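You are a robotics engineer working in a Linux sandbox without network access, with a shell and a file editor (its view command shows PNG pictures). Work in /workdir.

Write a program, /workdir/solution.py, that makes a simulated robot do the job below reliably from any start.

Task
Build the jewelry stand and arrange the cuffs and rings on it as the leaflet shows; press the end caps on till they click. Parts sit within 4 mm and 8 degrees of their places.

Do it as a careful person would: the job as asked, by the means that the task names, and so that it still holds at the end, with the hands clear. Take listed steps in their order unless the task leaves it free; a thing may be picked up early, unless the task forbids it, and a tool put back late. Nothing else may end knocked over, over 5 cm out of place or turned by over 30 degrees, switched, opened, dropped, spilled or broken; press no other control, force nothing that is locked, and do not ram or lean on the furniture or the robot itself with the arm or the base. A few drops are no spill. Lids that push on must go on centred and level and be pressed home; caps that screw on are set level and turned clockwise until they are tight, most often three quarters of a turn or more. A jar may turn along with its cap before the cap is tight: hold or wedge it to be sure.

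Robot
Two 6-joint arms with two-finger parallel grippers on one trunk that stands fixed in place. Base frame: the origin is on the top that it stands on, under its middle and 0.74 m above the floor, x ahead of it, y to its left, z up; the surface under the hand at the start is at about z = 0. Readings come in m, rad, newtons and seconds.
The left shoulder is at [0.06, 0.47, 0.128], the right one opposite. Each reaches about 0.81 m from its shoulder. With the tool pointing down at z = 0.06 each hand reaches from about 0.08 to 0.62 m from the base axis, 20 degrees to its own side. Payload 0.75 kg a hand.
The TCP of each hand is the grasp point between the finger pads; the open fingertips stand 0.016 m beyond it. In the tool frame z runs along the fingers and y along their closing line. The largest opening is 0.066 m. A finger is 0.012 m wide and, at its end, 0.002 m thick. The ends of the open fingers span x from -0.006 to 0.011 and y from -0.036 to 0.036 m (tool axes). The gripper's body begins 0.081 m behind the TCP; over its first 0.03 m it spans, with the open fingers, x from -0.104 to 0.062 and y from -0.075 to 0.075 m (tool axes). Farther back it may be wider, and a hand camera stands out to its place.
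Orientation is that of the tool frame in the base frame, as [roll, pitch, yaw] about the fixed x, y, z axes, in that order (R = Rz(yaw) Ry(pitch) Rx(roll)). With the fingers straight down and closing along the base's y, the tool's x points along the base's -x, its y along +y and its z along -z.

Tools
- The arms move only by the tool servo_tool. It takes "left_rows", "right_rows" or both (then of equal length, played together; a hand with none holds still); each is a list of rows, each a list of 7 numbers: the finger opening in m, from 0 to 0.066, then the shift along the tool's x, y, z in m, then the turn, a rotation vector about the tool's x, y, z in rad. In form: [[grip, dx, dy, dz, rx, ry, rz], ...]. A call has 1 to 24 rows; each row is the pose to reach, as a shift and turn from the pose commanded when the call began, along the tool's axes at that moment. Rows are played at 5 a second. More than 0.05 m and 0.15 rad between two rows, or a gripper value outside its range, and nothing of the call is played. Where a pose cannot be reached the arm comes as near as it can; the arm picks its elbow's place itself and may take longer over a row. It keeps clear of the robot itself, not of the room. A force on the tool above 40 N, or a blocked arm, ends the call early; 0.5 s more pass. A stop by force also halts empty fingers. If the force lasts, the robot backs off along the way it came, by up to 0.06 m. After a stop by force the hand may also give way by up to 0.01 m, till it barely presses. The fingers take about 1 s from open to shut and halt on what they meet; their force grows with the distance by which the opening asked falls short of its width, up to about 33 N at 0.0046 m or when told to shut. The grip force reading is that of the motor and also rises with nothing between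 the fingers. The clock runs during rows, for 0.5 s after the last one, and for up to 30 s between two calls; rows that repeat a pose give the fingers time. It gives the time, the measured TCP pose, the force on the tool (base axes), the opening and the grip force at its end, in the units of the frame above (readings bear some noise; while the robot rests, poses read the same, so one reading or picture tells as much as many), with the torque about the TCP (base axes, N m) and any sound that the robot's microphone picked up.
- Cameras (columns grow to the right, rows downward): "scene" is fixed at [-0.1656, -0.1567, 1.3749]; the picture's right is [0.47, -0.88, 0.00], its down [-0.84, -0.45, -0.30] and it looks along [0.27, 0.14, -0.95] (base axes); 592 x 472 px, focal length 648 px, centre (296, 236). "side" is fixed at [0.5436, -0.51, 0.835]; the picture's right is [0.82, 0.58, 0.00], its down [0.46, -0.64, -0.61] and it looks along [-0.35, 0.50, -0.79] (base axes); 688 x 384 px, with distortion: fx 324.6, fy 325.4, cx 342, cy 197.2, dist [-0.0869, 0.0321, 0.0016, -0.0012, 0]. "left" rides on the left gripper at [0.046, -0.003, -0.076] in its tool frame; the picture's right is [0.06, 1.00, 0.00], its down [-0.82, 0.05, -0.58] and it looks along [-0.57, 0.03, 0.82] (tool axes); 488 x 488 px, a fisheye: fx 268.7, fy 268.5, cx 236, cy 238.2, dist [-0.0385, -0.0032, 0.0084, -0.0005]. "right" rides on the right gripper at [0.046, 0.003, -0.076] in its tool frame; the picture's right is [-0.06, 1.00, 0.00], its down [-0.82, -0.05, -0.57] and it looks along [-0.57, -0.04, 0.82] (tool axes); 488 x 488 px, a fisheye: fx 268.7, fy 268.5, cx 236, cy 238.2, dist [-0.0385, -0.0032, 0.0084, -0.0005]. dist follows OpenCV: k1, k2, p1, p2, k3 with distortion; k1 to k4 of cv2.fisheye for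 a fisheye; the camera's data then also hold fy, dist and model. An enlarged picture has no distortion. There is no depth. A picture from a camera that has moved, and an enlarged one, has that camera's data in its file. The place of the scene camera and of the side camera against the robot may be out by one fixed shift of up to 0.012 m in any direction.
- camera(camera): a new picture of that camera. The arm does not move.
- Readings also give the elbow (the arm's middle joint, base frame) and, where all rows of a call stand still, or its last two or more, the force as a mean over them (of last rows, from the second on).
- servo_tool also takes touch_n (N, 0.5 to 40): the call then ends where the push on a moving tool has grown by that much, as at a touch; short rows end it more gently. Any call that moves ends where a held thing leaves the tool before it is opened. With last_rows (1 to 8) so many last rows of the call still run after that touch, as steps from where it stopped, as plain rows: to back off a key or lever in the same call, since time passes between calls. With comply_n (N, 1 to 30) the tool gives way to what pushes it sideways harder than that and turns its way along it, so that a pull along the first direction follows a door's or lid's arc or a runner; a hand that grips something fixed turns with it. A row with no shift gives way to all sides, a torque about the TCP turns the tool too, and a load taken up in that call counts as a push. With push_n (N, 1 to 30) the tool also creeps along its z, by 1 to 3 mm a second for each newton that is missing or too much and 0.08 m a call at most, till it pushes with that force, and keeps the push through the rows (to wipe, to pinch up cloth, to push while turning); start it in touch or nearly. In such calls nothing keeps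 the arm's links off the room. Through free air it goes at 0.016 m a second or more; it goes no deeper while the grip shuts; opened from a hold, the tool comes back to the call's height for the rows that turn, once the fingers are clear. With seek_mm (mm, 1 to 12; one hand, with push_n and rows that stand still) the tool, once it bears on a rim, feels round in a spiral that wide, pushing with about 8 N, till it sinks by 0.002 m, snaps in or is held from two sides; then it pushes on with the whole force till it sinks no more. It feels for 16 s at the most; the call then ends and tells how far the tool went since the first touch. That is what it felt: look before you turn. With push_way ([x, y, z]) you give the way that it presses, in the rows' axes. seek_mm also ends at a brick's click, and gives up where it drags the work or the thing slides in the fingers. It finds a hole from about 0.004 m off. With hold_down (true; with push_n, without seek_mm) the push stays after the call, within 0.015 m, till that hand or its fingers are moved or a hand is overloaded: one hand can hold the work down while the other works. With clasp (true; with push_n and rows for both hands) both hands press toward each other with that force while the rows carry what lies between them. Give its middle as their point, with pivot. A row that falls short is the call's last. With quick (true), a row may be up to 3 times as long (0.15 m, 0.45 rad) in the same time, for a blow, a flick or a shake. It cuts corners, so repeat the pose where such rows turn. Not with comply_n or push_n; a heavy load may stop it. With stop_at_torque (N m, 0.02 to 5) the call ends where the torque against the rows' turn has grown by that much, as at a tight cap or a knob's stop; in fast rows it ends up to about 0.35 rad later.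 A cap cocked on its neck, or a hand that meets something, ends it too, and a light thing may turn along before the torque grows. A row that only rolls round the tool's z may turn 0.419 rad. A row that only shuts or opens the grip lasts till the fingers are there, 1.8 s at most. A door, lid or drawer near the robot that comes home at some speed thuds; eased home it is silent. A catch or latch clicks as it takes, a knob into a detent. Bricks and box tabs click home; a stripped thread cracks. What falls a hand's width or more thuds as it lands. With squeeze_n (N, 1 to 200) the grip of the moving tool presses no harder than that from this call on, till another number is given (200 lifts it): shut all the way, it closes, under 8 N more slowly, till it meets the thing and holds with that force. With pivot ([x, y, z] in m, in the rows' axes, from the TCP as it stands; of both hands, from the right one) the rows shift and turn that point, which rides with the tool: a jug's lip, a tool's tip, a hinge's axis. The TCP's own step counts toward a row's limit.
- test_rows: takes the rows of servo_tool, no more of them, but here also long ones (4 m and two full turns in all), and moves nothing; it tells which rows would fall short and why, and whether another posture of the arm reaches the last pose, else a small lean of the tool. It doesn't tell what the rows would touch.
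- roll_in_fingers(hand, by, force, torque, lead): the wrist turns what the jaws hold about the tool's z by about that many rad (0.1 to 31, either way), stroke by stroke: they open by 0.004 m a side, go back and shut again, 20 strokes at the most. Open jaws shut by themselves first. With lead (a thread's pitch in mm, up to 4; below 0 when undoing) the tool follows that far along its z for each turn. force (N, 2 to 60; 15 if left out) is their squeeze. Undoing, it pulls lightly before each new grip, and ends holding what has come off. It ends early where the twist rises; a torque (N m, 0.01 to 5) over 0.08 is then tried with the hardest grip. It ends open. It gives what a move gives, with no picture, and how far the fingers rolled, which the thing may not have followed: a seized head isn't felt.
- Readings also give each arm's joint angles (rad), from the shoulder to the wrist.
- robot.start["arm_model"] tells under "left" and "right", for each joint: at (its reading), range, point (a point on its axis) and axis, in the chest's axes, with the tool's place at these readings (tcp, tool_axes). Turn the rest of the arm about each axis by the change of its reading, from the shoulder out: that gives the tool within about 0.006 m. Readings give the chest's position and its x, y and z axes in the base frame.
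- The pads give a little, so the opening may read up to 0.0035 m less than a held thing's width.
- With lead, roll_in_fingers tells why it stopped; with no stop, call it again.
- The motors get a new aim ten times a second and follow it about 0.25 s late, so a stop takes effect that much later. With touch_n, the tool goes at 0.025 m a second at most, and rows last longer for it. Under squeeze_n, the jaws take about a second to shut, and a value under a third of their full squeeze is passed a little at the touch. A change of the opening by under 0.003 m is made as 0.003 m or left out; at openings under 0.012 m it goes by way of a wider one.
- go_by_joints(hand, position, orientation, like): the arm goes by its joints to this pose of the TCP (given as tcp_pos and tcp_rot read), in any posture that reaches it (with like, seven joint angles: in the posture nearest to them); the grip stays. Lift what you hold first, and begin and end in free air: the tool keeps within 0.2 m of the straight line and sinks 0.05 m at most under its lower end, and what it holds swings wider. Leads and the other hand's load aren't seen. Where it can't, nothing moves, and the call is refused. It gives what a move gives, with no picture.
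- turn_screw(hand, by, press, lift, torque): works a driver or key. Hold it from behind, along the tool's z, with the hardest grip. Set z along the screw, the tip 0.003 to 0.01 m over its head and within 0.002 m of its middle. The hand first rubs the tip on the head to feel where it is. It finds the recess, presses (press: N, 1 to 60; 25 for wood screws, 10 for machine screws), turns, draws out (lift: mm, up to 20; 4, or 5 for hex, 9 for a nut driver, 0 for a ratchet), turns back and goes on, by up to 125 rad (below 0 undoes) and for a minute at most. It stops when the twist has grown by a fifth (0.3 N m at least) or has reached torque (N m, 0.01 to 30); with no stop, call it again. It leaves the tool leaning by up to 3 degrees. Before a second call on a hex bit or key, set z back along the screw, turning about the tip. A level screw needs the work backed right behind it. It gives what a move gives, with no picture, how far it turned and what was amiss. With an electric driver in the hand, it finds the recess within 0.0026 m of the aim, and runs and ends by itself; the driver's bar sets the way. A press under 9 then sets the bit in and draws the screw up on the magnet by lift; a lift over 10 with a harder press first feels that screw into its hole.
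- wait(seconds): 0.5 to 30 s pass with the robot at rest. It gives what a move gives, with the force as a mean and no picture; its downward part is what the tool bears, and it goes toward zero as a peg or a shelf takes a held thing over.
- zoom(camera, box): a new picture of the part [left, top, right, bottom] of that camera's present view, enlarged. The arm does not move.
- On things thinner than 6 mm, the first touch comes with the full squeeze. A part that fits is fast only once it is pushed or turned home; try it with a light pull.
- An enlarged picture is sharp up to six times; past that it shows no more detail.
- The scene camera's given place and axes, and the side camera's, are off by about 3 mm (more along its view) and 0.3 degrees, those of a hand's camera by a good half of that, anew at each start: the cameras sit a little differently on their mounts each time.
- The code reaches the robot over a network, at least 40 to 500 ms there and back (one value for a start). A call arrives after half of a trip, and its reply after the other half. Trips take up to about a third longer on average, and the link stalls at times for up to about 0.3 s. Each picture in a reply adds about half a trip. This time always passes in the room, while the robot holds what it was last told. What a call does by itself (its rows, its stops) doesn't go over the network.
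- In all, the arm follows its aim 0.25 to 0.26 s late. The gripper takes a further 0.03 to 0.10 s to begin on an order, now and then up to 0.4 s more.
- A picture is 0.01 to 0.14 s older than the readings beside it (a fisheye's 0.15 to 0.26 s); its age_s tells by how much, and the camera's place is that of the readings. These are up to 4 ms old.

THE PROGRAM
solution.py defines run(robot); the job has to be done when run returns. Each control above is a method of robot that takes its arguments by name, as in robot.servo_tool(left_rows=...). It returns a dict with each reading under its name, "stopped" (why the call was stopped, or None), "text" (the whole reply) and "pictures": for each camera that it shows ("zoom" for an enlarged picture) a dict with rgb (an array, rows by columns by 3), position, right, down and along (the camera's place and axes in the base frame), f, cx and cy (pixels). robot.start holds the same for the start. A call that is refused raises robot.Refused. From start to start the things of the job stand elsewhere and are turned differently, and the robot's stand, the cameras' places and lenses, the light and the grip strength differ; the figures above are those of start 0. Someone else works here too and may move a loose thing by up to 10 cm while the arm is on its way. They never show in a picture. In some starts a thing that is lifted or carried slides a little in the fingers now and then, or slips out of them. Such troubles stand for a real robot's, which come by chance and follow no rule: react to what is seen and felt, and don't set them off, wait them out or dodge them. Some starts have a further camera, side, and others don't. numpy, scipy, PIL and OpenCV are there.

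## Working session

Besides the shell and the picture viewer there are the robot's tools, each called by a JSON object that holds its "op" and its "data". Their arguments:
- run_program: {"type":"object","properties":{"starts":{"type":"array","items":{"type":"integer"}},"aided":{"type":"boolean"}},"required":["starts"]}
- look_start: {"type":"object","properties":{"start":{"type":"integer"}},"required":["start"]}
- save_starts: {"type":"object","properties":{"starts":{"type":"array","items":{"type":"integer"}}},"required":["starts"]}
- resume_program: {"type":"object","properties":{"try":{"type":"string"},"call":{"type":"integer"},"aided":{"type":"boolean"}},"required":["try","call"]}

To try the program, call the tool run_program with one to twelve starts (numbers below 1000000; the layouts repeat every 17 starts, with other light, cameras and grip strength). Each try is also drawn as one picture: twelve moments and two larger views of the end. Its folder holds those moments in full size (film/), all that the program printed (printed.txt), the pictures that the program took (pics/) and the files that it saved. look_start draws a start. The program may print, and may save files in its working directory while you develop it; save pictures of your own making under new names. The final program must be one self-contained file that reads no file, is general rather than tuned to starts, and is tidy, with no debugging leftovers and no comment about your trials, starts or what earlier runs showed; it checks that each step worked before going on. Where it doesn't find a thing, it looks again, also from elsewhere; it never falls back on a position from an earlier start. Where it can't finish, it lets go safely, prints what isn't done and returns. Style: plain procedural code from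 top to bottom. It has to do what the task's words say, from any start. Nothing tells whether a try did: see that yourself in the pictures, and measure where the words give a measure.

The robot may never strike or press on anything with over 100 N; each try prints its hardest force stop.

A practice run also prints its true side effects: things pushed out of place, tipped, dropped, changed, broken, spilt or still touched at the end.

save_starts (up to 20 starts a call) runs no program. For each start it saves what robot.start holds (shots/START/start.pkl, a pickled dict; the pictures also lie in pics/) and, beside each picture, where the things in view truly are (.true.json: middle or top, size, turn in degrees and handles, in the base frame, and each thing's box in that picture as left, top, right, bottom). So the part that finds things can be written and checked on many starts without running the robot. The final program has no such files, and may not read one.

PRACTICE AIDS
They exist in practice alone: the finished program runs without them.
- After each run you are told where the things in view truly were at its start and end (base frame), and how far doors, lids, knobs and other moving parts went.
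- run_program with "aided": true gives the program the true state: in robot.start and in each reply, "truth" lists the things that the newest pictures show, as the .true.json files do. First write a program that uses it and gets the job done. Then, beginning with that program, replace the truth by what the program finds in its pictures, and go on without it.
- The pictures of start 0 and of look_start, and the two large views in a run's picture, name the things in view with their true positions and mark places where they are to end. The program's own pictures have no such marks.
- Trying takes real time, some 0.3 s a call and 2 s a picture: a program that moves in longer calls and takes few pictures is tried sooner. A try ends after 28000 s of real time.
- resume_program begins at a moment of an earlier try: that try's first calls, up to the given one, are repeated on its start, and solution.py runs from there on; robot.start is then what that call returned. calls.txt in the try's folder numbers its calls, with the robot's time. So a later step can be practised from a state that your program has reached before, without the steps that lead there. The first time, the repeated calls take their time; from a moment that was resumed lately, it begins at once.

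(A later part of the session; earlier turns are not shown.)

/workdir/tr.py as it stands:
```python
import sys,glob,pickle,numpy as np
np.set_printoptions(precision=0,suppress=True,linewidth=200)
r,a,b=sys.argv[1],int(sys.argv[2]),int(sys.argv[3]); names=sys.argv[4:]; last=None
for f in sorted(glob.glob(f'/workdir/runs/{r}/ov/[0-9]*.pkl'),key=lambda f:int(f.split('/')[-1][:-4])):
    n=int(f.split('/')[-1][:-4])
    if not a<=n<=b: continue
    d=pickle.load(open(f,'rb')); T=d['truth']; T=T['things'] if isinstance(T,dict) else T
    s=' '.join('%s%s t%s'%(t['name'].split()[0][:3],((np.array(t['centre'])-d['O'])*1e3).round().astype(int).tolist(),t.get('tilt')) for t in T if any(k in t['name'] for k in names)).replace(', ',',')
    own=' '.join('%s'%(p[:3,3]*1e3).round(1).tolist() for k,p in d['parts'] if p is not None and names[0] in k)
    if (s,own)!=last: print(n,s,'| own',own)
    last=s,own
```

```bash
cd /workdir; grep -av "stops so far" runs/030_start1063/log.txt | cut -c1-170 | awk -v p="PLAN 690 " -v m=70 'index($0,p){f=1} f{print; n++} n>m{exit}' | sed 's/ sag .*//' | sed -n 10,68p; python3 tr.py 030_start1063 690 745 cuff bar plate
```

```text
1187       glide 698 z102.2 miss [ 0.7  0.5  0.7 -1.3 -5.3  0.5] F [-1.1 -0.3 -0.7]
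1189       glide 699 z102.2 miss [ 1.1 -0.4  0.9  0.3 -2.8 -2.6] F [ 1.5  1.6 -0.4]
1190       glide 700 z102.2 miss [-0.6  0.   0.1  1.3  5.7 -0.7] F [-1.   0.2 -1.4]
1192       glide 701 z58.0 miss [ 0.4 -1.  -1.  -5.9  0.1  4. ] F [-2.  -0.9 -0.6]
1194       glide 702 z55.0 miss [-0.2 -0.2 -0.6  0.4 -3.5 -1.5] F [-0.6 -0.2 -1.1]
1195     grip 0.0 -> 13.5 32.3
1198       glide 704 z124.0 miss [ 1.   0.9  2.3  3.5 -8.7  1.6] F [-1.  -0.7 -0.1] err[-0.2  1.3  0.8] tilt 1/0
1204     travel 705 r 5s q [ 65.  36.  64. -12.  66.  37.] miss [ 3.2  2.   0.3 -0.1 -6.8  3.3] 
1205   look 707 r sup 0.72 len 0.52  corr [-2.1 -2.7 -0.5] [-0.4  0.1  0.5] rest [ 0.  -0.1 -0.2  1.8  2.3  0.4]
1205   inhand 707 0.84 0.84 0.83 0.75 0.83 slid [ 0.2 -0.  -0.1  0.   0.8 -0. ] err[1.2 0.9 0.3] tilt 1/0
1205   aim  goal [0. 0. 0.] err[1.2 0.9 0.3] tilt 1/0
1208       glide 708 z74.4 miss [ 1.6  0.8 -0.4 -0.1  0.9  2.6] F [ 1.  -0.7 -1. ]
1209       glide 709 z74.4 miss [-0.1 -0.2 -1.2 -3.5  1.3  1.7] F [-0.1 -0.4 -0.9]
1210   look 711 r sup 0.73 len 0.48  corr [ 1.8 -0.9  0.1] [-0.1 -0.3 -0.6] rest [ 0.1  0.1  0.  -0.2  2.6  0.3]
1210   aim  goal [0. 0. 0.] err[ 1.   1.  -0.6] tilt 0/1
1212       glide 712 z71.3 miss [-0.   0.3 -0.4  3.1 -0.8 -5.2] F [-0.2  0.9 -1. ]
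1214       glide 713 z68.8 miss [-0.3 -1.   1.7 -1.2  2.3 -1.9] F [-0.3 -2.9 -1.2] err[1.5 0.6 0.1] tilt 0/1
1215       glide 714 z66.3 miss [ 0.1 -0.   1.1  4.7  0.1 -0.5] F [ 0.1 -0.4 -1.5] err[ 1.   0.6 -0.1] tilt 0/1
1216       glide 715 z63.8 miss [ 0.5 -0.3  3.8  3.1 -0.8 -3.1] F [-0.4 -1.8 -1.2] err[1.4 0.3 0.1] tilt 0/1
1216   lower 715 11.1 of 13 [-41.6 -25.7  60.1][  0.   0. -45.] err[1.4 0.3 0.1] tilt 0/1
1218       glide 716 z75.4 miss [ 1.1  2.   5.1  7.9 -4.2  1.5] F [1.2 2.2 0.1] err[1.1 1.  0.1] tilt 1/2
1220       glide 717 z72.9 miss [ 0.5  0.3  2.2 -1.6  0.6  1.5] F [-0.4 -0.2 -0.2]
1221       glide 718 z72.9 miss [-0.2 -1.5 -2.4 -3.3  2.1 -0.6] F [-0.1 -1.2 -0.5]
1222       glide 719 z72.9 miss [-0.8  1.4  2.1  1.4 -2.  -0. ] F [-0.1 -0.8 -0.5]
1224       glide 720 z72.9 miss [ 0.1 -0.1 -0.3  0.9  2.3 -1.4] F [-0.1 -0.8 -1.1]
1225       glide 721 z70.1 miss [ 0.4 -0.9  1.   0.4 -0.1 -4.9] F [-1.7 -2.1 -0.7] err[ 1.2  0.7 -0.3] tilt 0/1
1227       glide 722 z67.6 miss [ 0.3 -0.3  2.5  4.6  0.  -0.5] F [ 0.3 -0.1 -0.7] err[ 1.1  0.4 -0.3] tilt 0/1
1228       glide 723 z65.1 miss [-0.1  0.5  2.8  7.3 -4.  -0.3] F [-0.5 -0.7 -0.9] err[ 0.7  1.2 -0.6] tilt 0/2
1230       glide 724 z62.6 miss [ 0.5  1.   5.3 11.3 -5.1  0.7] F [-0.7  0.3  3.4] err[ 1.3  0.7 -0.5] tilt 1/1
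1230   lower 724 11.5 of 13 [-41.7 -24.3  60.5][  1.   0. -45.] err[ 1.3  0.7 -0.5] tilt 1/1
1231       glide 725 z75.4 miss [-0.   1.3  1.1  5.4  0.2 -0.5] F [0.8 2.5 0.6] err[1.  0.3 0.1] tilt 0/1
1233       glide 726 z72.9 miss [ 1.1  0.8  3.4  4.  -2.9 -1.4] F [-0.1 -0.1 -0.2]
1234       glide 727 z72.9 miss [-0.5 -0.4 -0.4  0.6  4.4 -1.1] F [-0.5 -0.1 -0.9]
1236       glide 728 z72.9 miss [0.6 1.1 2.  6.9 1.1 0.2] F [-0.5  1.2 -0.4]
1237       glide 729 z72.9 miss [-0.3 -1.5 -2.9 -7.9  0.6 -2.2] F [-1.4 -3.  -1. ]
1238       glide 730 z72.9 miss [-0.3  1.3  0.   6.9 -2.3  4.7] F [1.2 2.4 0.4]
1240       glide 731 z72.9 miss [ 1.2 -1.1 -0.1  0.5 -2.7  1.7] F [0.7 1.4 0.1]
1241       glide 732 z72.9 miss [ 0.9 -0.4  1.2  1.3 -2.2 -0. ] F [-0.5 -2.9 -0.6]
1243       glide 733 z71.6 miss [-0.6 -0.2 -2.4 -3.6  0.8 -0.9] F [ 1.2  1.2 -0.5]
1244       glide 734 z69.1 miss [-0.6 -0.3 -0.2  2.  -2.7  1.2] F [-0.1  1.  -1.1] err[ 1.   0.4 -0.5] tilt 0/1
1246       glide 735 z66.6 miss [-1.1  0.   2.8  1.   2.5 -1.3] F [-1.1 -1.7 -0.1] err[ 1.4  0.7 -0. ] tilt 0/1
1247       glide 736 z64.1 miss [-0.4  0.1  2.7  4.5  2.4 -5.1] F [-0.7 -2.8 -1.5] err[ 1.1  0.8 -0.6] tilt 0/1
1249       glide 737 z57.4 miss [-0.  -0.1  2.4  1.5 -1.5  0.5] F [-0.7 -1.1 -2.9] err[1.5 0.6 0.4] tilt 0/2
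1250       glide 738 z54.9 miss [-0.5  0.2  1.6  5.2 -0.4  2.9] F [ 0.7  0.3 -2.7] err[1.  1.  0.1] tilt 0/2
1252       glide 739 z52.4 miss [ 0.6  1.4  4.9  6.3 -2.  -2.1] F [-0.3 -1.4 -0.1] err[ 1.2  0.1 -0.1] tilt 0/0
1252   lower 739 0.9 of 13 [-40.8 -23.9  49.9][  0.   0. -45.] err[ 1.2  0.1 -0.1] tilt 0/0
1253     grip 23.5 -> 23.5 0.1
1256       glide 741 z116.2 miss [ 0.5  2.2  3.9  4.3  0.5 -2.3] F [1.3 3.2 1. ] 
1257   look 743 r sup 0.69 len 0.59  corr [-5.9  1.6  0.8] [0.2 0.7 0.4] rest [-0.1 -0.5 -0.1  5.3  0.5 -0.5]
1257   flip 743 walnut cone seated -0.44 False
1257   sight 743 walnut cone 0.82/0.63 0.82/0.63 0.23/0.06 moved [-0.8 -0.9 -0.1  0.  -0.1 -0.9] [-41.6 -24.8  48.9][  0.   0. -46.] err[ 0.4  0.2 -0.1] tilt 0/0
1257 PUT walnut cone seated [-41.6 -24.8  48.9][  0.   0. -46.]
1257 PLAN 743 walnut cone right cost 1.0 direct w15 tilts 10 10 1.9s
1264     travel 744 r 8s q [ 40.  30.  67.   4.  76. -22.] miss [-1.9  1.6 -1.1 -1.5  5.6  0.9] 
1266   look 746 r sup 0.77 len 0.34  corr [1.3 5.  0.1] [ 0.4 -0.5 -1.1] rest [-0.7  0.2  0.6 -0.6 -4.5 -0.1]
1266   flip 746 walnut cone top -0.37 False
1266   sight 746 walnut cone 0.70/0.57 0.72/0.60 0.28/0.15 moved [-0.1  0.2  0.  -0.1 -0.  -0.1] [  74.9 -179.8   47. ][-0.  0. -0.] err[-0.1  0.2 -0. ] tilt 0/0
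1268       glide 747 z101.6 miss [-1.2 -0.2  0.5 -2.8 -1.7  1.3] F [-0.1  0.5 -0.7]
1270       glide 748 z101.6 miss [ 1.2  1.1  2.8  8.1 -0.1  0.3] F [-0.2 -0.6 -0.5]
690 vel[34,-2,98] t13 gol[36,53,93] t2 sil[36,18,93] t2 bla[36,-18,93] t1 tea[37,-54,93] t1 | own [35.1, -54.2, 88.5] [36.4, 52.9, 88.5] [36.0, -18.2, 88.3] [36.3, 18.1, 88.6]
694 vel[34,-2,98] t13 gol[36,53,93] t2 sil[36,18,93] t2 bla[36,-18,93] t1 tea[37,-54,93] t1 | own [36.7, -54.0, 88.7] [36.3, 53.2, 88.5] [36.2, -17.9, 88.3] [36.3, 18.2, 88.7]
707 vel[34,-2,98] t13 gol[36,53,93] t1 sil[36,18,93] t1 bla[36,-18,93] t1 tea[37,-54,93] t2 | own [36.7, -54.0, 88.7] [36.3, 53.2, 88.5] [36.2, -17.9, 88.3] [36.3, 18.2, 88.7]
743 vel[36,-2,98] t16 gol[35,53,93] t27 sil[35,18,92] t27 bla[35,-18,92] t28 tea[35,-54,92] t30 | own [36.7, -54.0, 88.7] [36.3, 53.2, 88.5] [36.2, -17.9, 88.3] [36.3, 18.2, 88.7]
```

```bash
cd /workdir && wc -l src/*.py && cat build.sh && cat ed.py && cat src/a_geometry.py src/b_world.py
```

```text
   201 src/a_geometry.py
   157 src/b_world.py
   371 src/c_vision.py
   205 src/d_arm.py
    46 src/e1.py
    26 src/e2.py
   214 src/e_plan.py
   219 src/f_look.py
   522 src/g_job.py
    33 src/k.py
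    33 src/x1.py
    21 src/x2.py
   198 src/z_debug.py
  2246 total
#!/bin/bash
# build.sh [extra pieces...]
cd /workdir/src; cat a_geometry.py b_world.py c_vision.py d_arm.py e_plan.py f_look.py g_job.py $(for p in "$@"; do echo $p.py; done) > ../solution.py; cd ..; python3 -m py_compile solution.py && wc -l solution.py
def sub(path,a,b,n=1):
    path='/workdir/src/'+path+'.py'
    s=open(path).read(); assert s.count(a)==n,(path,a,s.count(a)); open(path,'w').write(s.replace(a,b))
def func(path,name,new):
    import re
    path='/workdir/src/'+path+'.py'; s=open(path).read()
    i=s.index('\ndef '+name+'(')+1; m=re.search(r'\n\n\n(?=\S)',s[i:]); j=i+m.start() if m else len(s.rstrip('\n'))
    open(path,'w').write(s[:i]+new.strip('\n')+s[j:] if new else s[:i-2]+s[j:])
"""Builds the jewelry stand of the leaflet and arranges the cuffs and rings on it.

Poses are 4 x 4 matrices in the plate's frame: the origin lies on the table under the middle of the
base plate, x points to the leaflet, y to the left and z up. Lengths are in metres.
"""
import cv2
import numpy as np
from numpy.linalg import inv, norm
from scipy.spatial.distance import cdist
from scipy.spatial.transform import Rotation

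MM = 0.001
DEG = np.pi / 180
X, Y, Z = np.eye(3)
DOWN = np.diag([-1.0, 1.0, -1.0])
RANDOM = np.random.default_rng(0)


# ------------------------------------------------------------------------------------------ poses

def rot(axis, angle):
    """Turn about the x, y or z axis (0, 1, 2); takes arrays of angles too."""
    angle = np.asarray(angle, float)
    R = np.zeros(angle.shape + (3, 3))
    i, j = (axis + 1) % 3, (axis + 2) % 3
    R[..., axis, axis] = 1
    R[..., i, i] = R[..., j, j] = np.cos(angle)
    R[..., j, i] = np.sin(angle)
    R[..., i, j] = -np.sin(angle)
    return R


def pose(place=(0, 0, 0), R=np.eye(3)):
    place, R = np.asarray(place, float), np.asarray(R, float)
    T = np.zeros(np.broadcast_shapes(place.shape[:-1], R.shape[:-2]) + (4, 4))
    T[..., :3, :3], T[..., :3, 3], T[..., 3, 3] = R, place, 1
    return T


def at(x, y, z, yaw=0):
    """Pose from millimetres and degrees."""
    return pose(np.array([x, y, z]) * MM, rot(2, yaw * DEG))


def apply(T, points):
    return points @ np.swapaxes(T[..., :3, :3], -1, -2) + (T[..., None, :3, 3] if T.ndim > 2 else T[:3, 3])


def moved(T, step):
    """T shifted by step[:3] and turned about its own origin by the rotation vector step[3:]."""
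    step = np.asarray(step, float)
    return pose(T[..., :3, 3] + step[..., :3], Rotation.from_rotvec(step[..., 3:]).as_matrix() @ T[..., :3, :3])


def step_to(T, goal):
    """The step that moved() needs to get from T to goal."""
    return np.r_[goal[:3, 3] - T[:3, 3], Rotation.from_matrix(goal[:3, :3] @ T[:3, :3].T).as_rotvec()]


def raised(T, height):
    return pose(np.multiply.outer(height, Z)) @ T


def rolled(T, angle):
    """T turned about the y direction, along which the bar lies."""
    return moved(T, np.r_[0, 0, 0, angle * Y])


def unit(v):
    return v / (norm(v, axis=-1, keepdims=True) + 1e-15)


def dot(a, b):
    return (a * b).sum(-1)


def spread(shift, turn):
    """Covariance of a pose from standard deviations in millimetres and degrees (one or three each)."""
    return np.diag(np.r_[np.ones(3) * shift * MM, np.ones(3) * turn * DEG] ** 2)


def carried(covariance, offset):
    """The covariance of a rigid body's pose, taken at a point that lies at an offset."""
    lever = np.eye(6)
    lever[:3, 3:] = np.cross(offset, np.eye(3))
    return lever @ covariance @ lever.T


# ----------------------------------------------------------------------------------------- shapes

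def loft(rings, closed=False, pitch=2.5):
    """Solid through a series of vertex rings (mm), with points along its edges and on its faces."""
    V = np.array(list(rings) + ([rings[0]] if closed else []), float) * MM
    quads = np.stack([V[:-1], np.roll(V[:-1], -1, 1), np.roll(V[1:], -1, 1), V[1:]], 2).reshape(-1, 4, 3)
    if not closed:
        quads = np.concatenate([quads, V[:1, ::-1], V[-1:]])
    area = np.cross(quads[:, 2] - quads[:, 0], quads[:, 3] - quads[:, 1])
    quads, area = quads[norm(area, axis=1) > 1e-10], area[norm(area, axis=1) > 1e-10]
    if dot(area, quads[:, 0]).sum() < 0:
        quads, area = quads[:, ::-1], -area
    normals = unit(area)
    owners = {}
    for face, corners in enumerate(np.rint(quads * 1e7).astype(int).tolist()):
        for k in range(4):
            owners[tuple(corners[k - 1]), tuple(corners[k])] = face, k
    edges = []
    for (a, b), (face, k) in owners.items():
        if a < b and (b, a) in owners and normals[face] @ normals[owners[b, a][0]] < 0.9999:
            start, run = quads[face, k - 1], quads[face, k] - quads[face, k - 1]
            count = max(1, round(norm(run) / (pitch * MM)))
            edges += [(start + run * (i + 0.5) / count, run / count, normals[face], normals[owners[b, a][0]])
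                      for i in range(count)]
    points, along, left, right = np.swapaxes(edges, 0, 1)
    sides = np.cross(normals[:, None], np.roll(quads, -1, 1) - quads)
    planes = np.concatenate([normals[:, None], sides], 1)
    faces = RANDOM.choice(len(quads), 160, p=norm(area, axis=1) / norm(area, axis=1).sum())
    skin = (RANDOM.dirichlet(np.ones(4), 160)[..., None] * quads[faces]).sum(1)
    return dict(points=points, along=along, left=left, right=right, sharp=dot(left, right) < 0.85,
                planes=planes, offsets=dot(planes, quads[:, [0, 0, 1, 2, 3]]),
                skin=skin, skin_normals=normals[faces], radius=norm(V, axis=2).max())


def lathe(profile, axis=2, start=0, end=360, steps=36):
    """Solid of revolution from (radius, height) pairs in mm."""
    order = [0, 1, 2] if axis == 2 else [2, 0, 1]
    angles = np.linspace(start, end, steps + 1) * DEG
    rings = [[np.array([r * np.cos(a), r * np.sin(a), h])[order] for r, h in profile] for a in angles]
    return loft(rings[:-1], True) if end - start == 360 else loft(rings)


def stack(levels):
    """Solid from rectangles (half length x, half length y, height) in mm."""
    return loft([[(x, y, z), (-x, y, z), (-x, -y, z), (x, -y, z)] for x, y, z in levels])


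def fork(levels):
    """U-shaped solid from (half thickness, outer y, outer z, inner y, inner z) down one prong, in mm."""
    return loft([[(t, s * y, z), (-t, s * y, z), (-t, s * v, w), (t, s * v, w)]
                 for s, prong in ((1, levels), (-1, levels[::-1])) for t, y, z, v, w in prong])


def hidden(shape, T, points, eye):
    """Which points the shape at pose T hides from the eye."""
    rays, origin = (points - eye) @ T[:3, :3], (eye - T[:3, 3]) @ T[:3, :3]
    near = np.flatnonzero(origin @ origin - (unit(rays) @ origin) ** 2 < shape["radius"] ** 2)
    result = np.zeros(len(points), bool)
    if not len(near):
        return result
    heights = shape["planes"] @ origin - shape["offsets"]
    facing = heights[:, 0] > 0
    rates = shape["planes"][facing] @ rays[near].T
    reach = heights[facing, :1] / np.maximum(-rates[:, 0], 1e-12)
    inside = (heights[facing, 1:, None] + reach[:, None] * rates[:, 1:] >= 0).all(1)
    result[near] = (inside & (reach < 1 - 0.5 * MM / norm(rays[near], axis=1))).any(0)
    return result


def unhidden(points, eye, blockers):
    seen = np.ones(len(points), bool)
    for shape, T in blockers:
        seen &= ~hidden(shape, T, points, eye)
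    return seen


def outline(shape, T, eye, blockers=()):
    """The bits of edge that the eye sees: middles, spans and, on the silhouette, the way outward."""
    pick, outward = np.arange(len(shape["points"])), 0 * shape["points"]
    if "planes" in shape:
        rays = (eye - T[:3, 3]) @ T[:3, :3] - shape["points"]
        left, right = dot(rays, shape["left"]) > 0, dot(rays, shape["right"]) > 0
        pick, outward = pick[(left != right) | left & shape["sharp"]], shape["left"] + shape["right"]
        outward[left == right] = 0
        blockers = [(shape, T), *blockers]
    pick = pick[unhidden(apply(T, shape["points"][pick]), eye, blockers)]
    return apply(T, shape["points"][pick]), shape["along"][pick] @ T[:3, :3].T, outward[pick] @ T[:3, :3].T


def lines(paths, pitch):
    """Edges that lie on no modelled solid, from paths of corners in mm."""
    edges = []
    for path in paths:
        for a, b in zip(np.array(path[:-1], float), np.array(path[1:], float)):
            count = max(1, round(norm(b - a) / pitch))
            edges += [(a + (b - a) * (i + 0.5) / count, (b - a) / count) for i in range(count)]
    points, along = np.swapaxes(edges, 0, 1) * MM
    return dict(points=points, along=along)


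def lattice(xs, ys, zs):
    """Points in mm on a grid; each axis is given as (first, last, count)."""
    return np.stack(np.meshgrid(*(np.linspace(*span) for span in (xs, ys, zs))), -1).reshape(-1, 3) * MM


def rectangle(x, y, length, width, z):
    return [(x + i * length / 2, y + j * width / 2, z) for i, j in ((1, 1), (-1, 1), (-1, -1), (1, -1), (1, 1))]


def circle(x, y, diameter, z, steps):
    return [(x + diameter / 2 * np.cos(a), y + diameter / 2 * np.sin(a), z)
            for a in np.linspace(0, 2 * np.pi, steps + 1)]



# -------------------------------------------------------------------------------------- the world

def solid(x, y, z, size, R=np.eye(3)):
    """An obstacle in mm: a box of three half sizes, or a cylinder of radius and half length."""
    return pose(np.array([x, y, z]) * MM, R), np.array(size) * MM


def ground_block(x, y, length, width, top):
    return solid(x, y, top / 2, (length / 2, width / 2, top / 2))


PLATE_TOP, SOCKET_FLOOR, POCKET_FLOOR, STAND_X = 29, 16, 14, 35
BLOCKS = [(0, 0, 150, 230, PLATE_TOP), (75, 227.5, 60, 125, 27), (75, -207.5, 40, 100, 27)]
GROUND = [ground_block(72.5, 0, 521, 776, 9)] + [ground_block(*block) for block in BLOCKS]
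GROUND += [ground_block(x, y, 8, 12, 13) for x in (-30.5, 1.2) for y in (185.2, 305.3)]
LEAFLET = pose(np.array([129, 0, 9]) * MM, rot(1, 29 * DEG)) @ at(10, 0, 170)
SOCKETS, CONE_HOLES, RECESS = [(STAND_X, -86), (STAND_X, 86)], [(-42, -25), (-42, -80)], (-36, 60)
UPRIGHT_STORE, CONE_STORE = [(75, 190), (75, 265)], [(75, -180), (75, -235)]
FIXTURE = lines(
    [rectangle(*block) for block in BLOCKS] + [rectangle(72.5, 0, 509, 764, 9)]
    + [rectangle(x, y, 37.6, 17.6, PLATE_TOP) for x, y in SOCKETS]
    + [rectangle(x, y, 37.6, 17.6, 27) for x, y in UPRIGHT_STORE]
    + [circle(x, y, 16.2, PLATE_TOP, 16) for x, y in CONE_HOLES] + [circle(*RECESS, 52.6, PLATE_TOP, 36)], 5)
SCREENS = [(stack([(length / 2 - 1, width / 2 - 1, 9), (length / 2 - 1, width / 2 - 1, top - 0.2)]), at(x, y, 0))
           for x, y, length, width, top in BLOCKS] + [(stack([(12, 215, -170), (12, 215, 175)]), LEAFLET)]

WALLS = [solid(465, 0, 300, (100, 900, 600)), solid(0, 742, 300, (900, 100, 600))]

ON_SIDE, ON_FACE, OVER = rot(0, np.pi / 2), rot(1, np.pi / 2), rot(0, np.pi)
HALF_TURN = np.array([np.eye(3), rot(2, np.pi)])
ROUND = rot(2, np.arange(24) * 15 * DEG)
CUFF_RADII, CUFF_WIDTH, CUFF_ARC = (28, 25.5), 15.6, 133

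# Each kind of part: its shape, its hull as obstacles, the turns that leave it the same, the ways it can
# lie (the usual one first, each with the range and step of its heading in degrees), the pockets that it
# may stand in, the axes along which a view tells its ends apart, and its holds (closing axis, width,
# height on the part, how far the tips may reach past).
KINDS = dict(
    upright=dict(shape=fork([(7.9, 17.9, 54.9, 7.2, 54.9), (7.9, 17.9, 52.7, 5, 52.7),
                             (7.9, 17.9, -53.7, 5, 22.9), (7.9, 16.7, -54.9, 5, 22.9)]),
                 hull=[solid(0, 0, 0, (8, 18, 55))], same=HALF_TURN,
                 lies=[(np.eye(3), 180, 10), (ON_FACE, 360, 6), (ON_SIDE, 360, 6), (OVER, 180, 10)],
                 pockets=[at(x, y, POCKET_FLOOR + 55, 90) for x, y in UPRIGHT_STORE], telling=[0, 2],
                 holds=[("y", 36, 30, (8, 2)), ("y", 36, 10, (8, 2)), ("x", 16, 10, (8, 2))]),
    bar=dict(shape=lathe([(0, -92.7), (3.9, -92.7), (3.9, -76), (16, -76), (16, 76), (3.9, 76), (3.9, 92.7),
                          (0, 92.7)], axis=0),
             hull=[solid(0, 0, 0, (16, 76), ON_FACE), solid(0, 0, 0, (4, 93), ON_FACE)],
             same=np.array([R @ S for R in rot(0, np.arange(24) * 15 * DEG) for S in HALF_TURN]),
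             lies=[(np.eye(3), 180, 4)], holds=[("y", 32, 0, (11, 6))]),
    cap=dict(shape=stack([(0, 0, 7), (10.7, 20.7, 7), (10.7, 20.7, -7), (8.4, 18.4, -7), (8.4, 18.4, 2), (0, 0, 2)]),
             hull=[solid(0, 0, 0, (11, 21, 7))], same=HALF_TURN,
             lies=[(np.eye(3), 180, 10), (OVER, 180, 10), (ON_FACE, 360, 12), (ON_SIDE, 360, 15)],
             telling=[2], holds=[("x", 22, 0, (4.5, 3, 1)), ("y", 42, 0, (4.5, 3, 1))]),
    cuff=dict(shape=lathe([(CUFF_RADII[k], side * CUFF_WIDTH / 2) for k, side in ((0, -1), (0, 1), (1, 1), (1, -1))],
                          axis=0, start=90 - CUFF_ARC, end=90 + CUFF_ARC, steps=38),
              hull=[solid(0, 0, 0, (28, 8), ON_FACE)], same=HALF_TURN,
              lies=[(np.eye(3), 180, 7.5), (ON_FACE, 360, 15), (OVER, 180, 7.5)], holds=[("y", 56, 0, (8, 3))]),
    cone=dict(shape=lathe([(0, -33), (6.5, -33), (7.5, -32), (7.5, 11), (1.9, 33), (0, 33)], steps=24),
              hull=[solid(0, 0, 0, (7.5, 33))], same=ROUND, lies=[(ON_FACE, 360, 10), (np.eye(3), 1, 1)],
              pockets=[at(x, y, POCKET_FLOOR + 33) for x, y in CONE_STORE], telling=[0, 1, 2],
              holds=[("y", 15, 0, (8, 2))]),
    ring=dict(shape=lathe([(10.9, -4.5), (10.9, 4.5), (9.1, 4.5), (9.1, -4.5)]),
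              hull=[solid(0, 0, 0, (11, 4.5))], same=np.r_[ROUND, ROUND @ OVER],
              lies=[(np.eye(3), 1, 1), (ON_FACE, 180, 15)], holds=[("y", 22, 0, (2.7, 1.2, -0.3))]),
    dish=dict(shape=lathe([(0, -13), (25, -13), (25, 12.3), (22, 12.3), (22, -9.5), (0, -9.5)]),
              hull=[solid(0, 0, 0, (25, 13))], same=ROUND,
              lies=[(np.eye(3), 1, 1), (OVER, 1, 1), (ON_FACE, 360, 15)], telling=[2],
              holds=[("y", 50, 4, (5, 2, 0))]))

# Each colour: a path in the plane of (red against green, yellow against blue), its width, and the
# range of its brightness against that of the mat.
COLOURS = dict(
    walnut=([(0.21, 0.14), (0.27, 0.25), (0.48, 0.66)], 0.07, (0.0, 1.6)),
    velvet=([(0.27, -0.01), (0.8, 0.05)], 0.1, (0.3, 1.6)),
    gold=([(0.0, 0.3), (0.14, 0.62), (0.24, 0.8), (0.4, 1.35)], 0.08, (0.0, 9)),
    teal=([(-0.35, -0.17), (-1.4, -0.7)], 0.12, (0.0, 9)),
    green=([(-0.3, -0.1), (-0.29, 0.15), (-0.85, 0.2)], 0.12, (0.0, 9)),
    red=([(0.5, 0.15), (0.9, 0.45), (1.4, 0.65)], 0.13, (0.0, 9)),
    pink=([(0.14, 0.02), (0.6, 0.13)], 0.06, (0.8, 9)),
    black=([(-0.02, -0.12), (0.13, 0.16)], 0.06, (0.0, 0.65)),
    silver=([(-0.04, -0.1), (0.15, 0.22)], 0.06, (0.85, 9)))
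MAT_HUE = np.float32([-0.07, -0.18])

# The parts, the most striking ones first.
PARTS = ["velvet bar", "pink dish", "teal cuff", "green ring", "red ring", "walnut upright", "walnut upright",
         "walnut cone", "walnut cone", "gold cuff", "gold cap", "gold cap", "gold ring", "black cuff",
         "silver cuff", "silver ring"]

# The leaflet's steps in their order: the part, its place, how far above that (mm) it first meets
# something, and the earlier steps whose parts it goes onto.
STEPS = ([("walnut upright", at(x, y, SOCKET_FLOOR + 55, 90), 13, []) for x, y in SOCKETS]
         + [("velvet bar", at(STAND_X, 0, 98, 90), 44, [0, 1])]
         + [("gold cap", at(x, y, 124, 90), 9, [k]) for k, (x, y) in enumerate(SOCKETS)]
         + [(colour + " cuff", at(STAND_X, y, 88.5, 90), 45, [2])
            for colour, y in (("gold", 54), ("silver", 18), ("black", -18), ("teal", -54))]
         + [("walnut cone", at(x, y, SOCKET_FLOOR + 33), 13, []) for x, y in CONE_HOLES]
         + [(colour + " ring", at(*CONE_HOLES[k], PLATE_TOP + z), 57.5 - z, [9 + k])
            for colour, k, z in (("gold", 0, 4.5), ("silver", 1, 4.5), ("red", 0, 13.5), ("green", 1, 13.5))]
         + [("pink dish", at(*RECESS, SOCKET_FLOOR + 13), 13, [])])


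def distance(obstacle, points):
    """Signed distance of points from an obstacle."""
    T, size = obstacle
    d = np.abs((points - T[:3, 3]) @ T[:3, :3])
    if len(size) == 2:
        d = np.stack([np.hypot(d[..., 0], d[..., 1]), d[..., 2]], -1)
    d = d - size
    return norm(np.maximum(d, 0), axis=-1) + np.minimum(d.max(-1), 0)


def hull(part, T=None):
    return [((part["pose"] if T is None else T) @ place, size) for place, size in part["hull"]]


def blockers_of(parts, but=None):
    return SCREENS + [(part["shape"], part["pose"]) for part in parts if part is not but and part["pose"] is not None]


def ground_height(points, inset=MM):
    height = np.zeros(points.shape[:-1])
    for T, size in GROUND:
        height[(np.abs(points[..., :2] - T[:2, 3]) < size[:2] - inset).all(-1)] = 2 * size[2]
    return height


def set_down(shape, T, height):
    """T shifted up or down so that the lowest point of the shape is at this height."""
    return raised(T, height - apply(T, shape["points"])[:, 2].min())


def settled(shape, T, inset):
    """T tilted and lowered as the shape would come to rest on the steps of the ground."""
    points = shape["points"][::1 + len(shape["points"]) // 800]
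    tilts = np.array([(0, 0, 0, a, b, 0) for a in (0, -1, 1, -2, 2) for b in (0, -1, 1, -2, 2)], float)
    for size in (8, 8, 4, 2, 1, 0.5):
        trials = moved(T, tilts * size * DEG)
        places = apply(trials, points)
        lifts = (ground_height(places, inset) - places[..., 2]).max(1)
        T = raised(trials[lifts.argmin()], lifts.min())
    return T


def is_borne(shape, T):
    """Whether the ground bears a shape on all sides of its middle, and doesn't run through it."""
    points = apply(T, shape["points"])
    feet = points[points[:, 2] < ground_height(points, -3 * MM) + 2.5 * MM] - T[:3, 3]
    return (len(feet) and (feet @ ROUND[:, :, 0].T).max(0).min() > -4 * MM
            and (points[:, 2] - ground_height(points, 3 * MM)).min() > -3 * MM)


def nearest_alike(part, T, wanted):
    """Of the poses in which the part looks as it does at T, the one that is turned least from wanted."""
    turns = T[:3, :3] @ part["same"]
    return pose(T[:3, 3], turns[dot(turns, wanted[:3, :3]).sum(1).argmax()])
```

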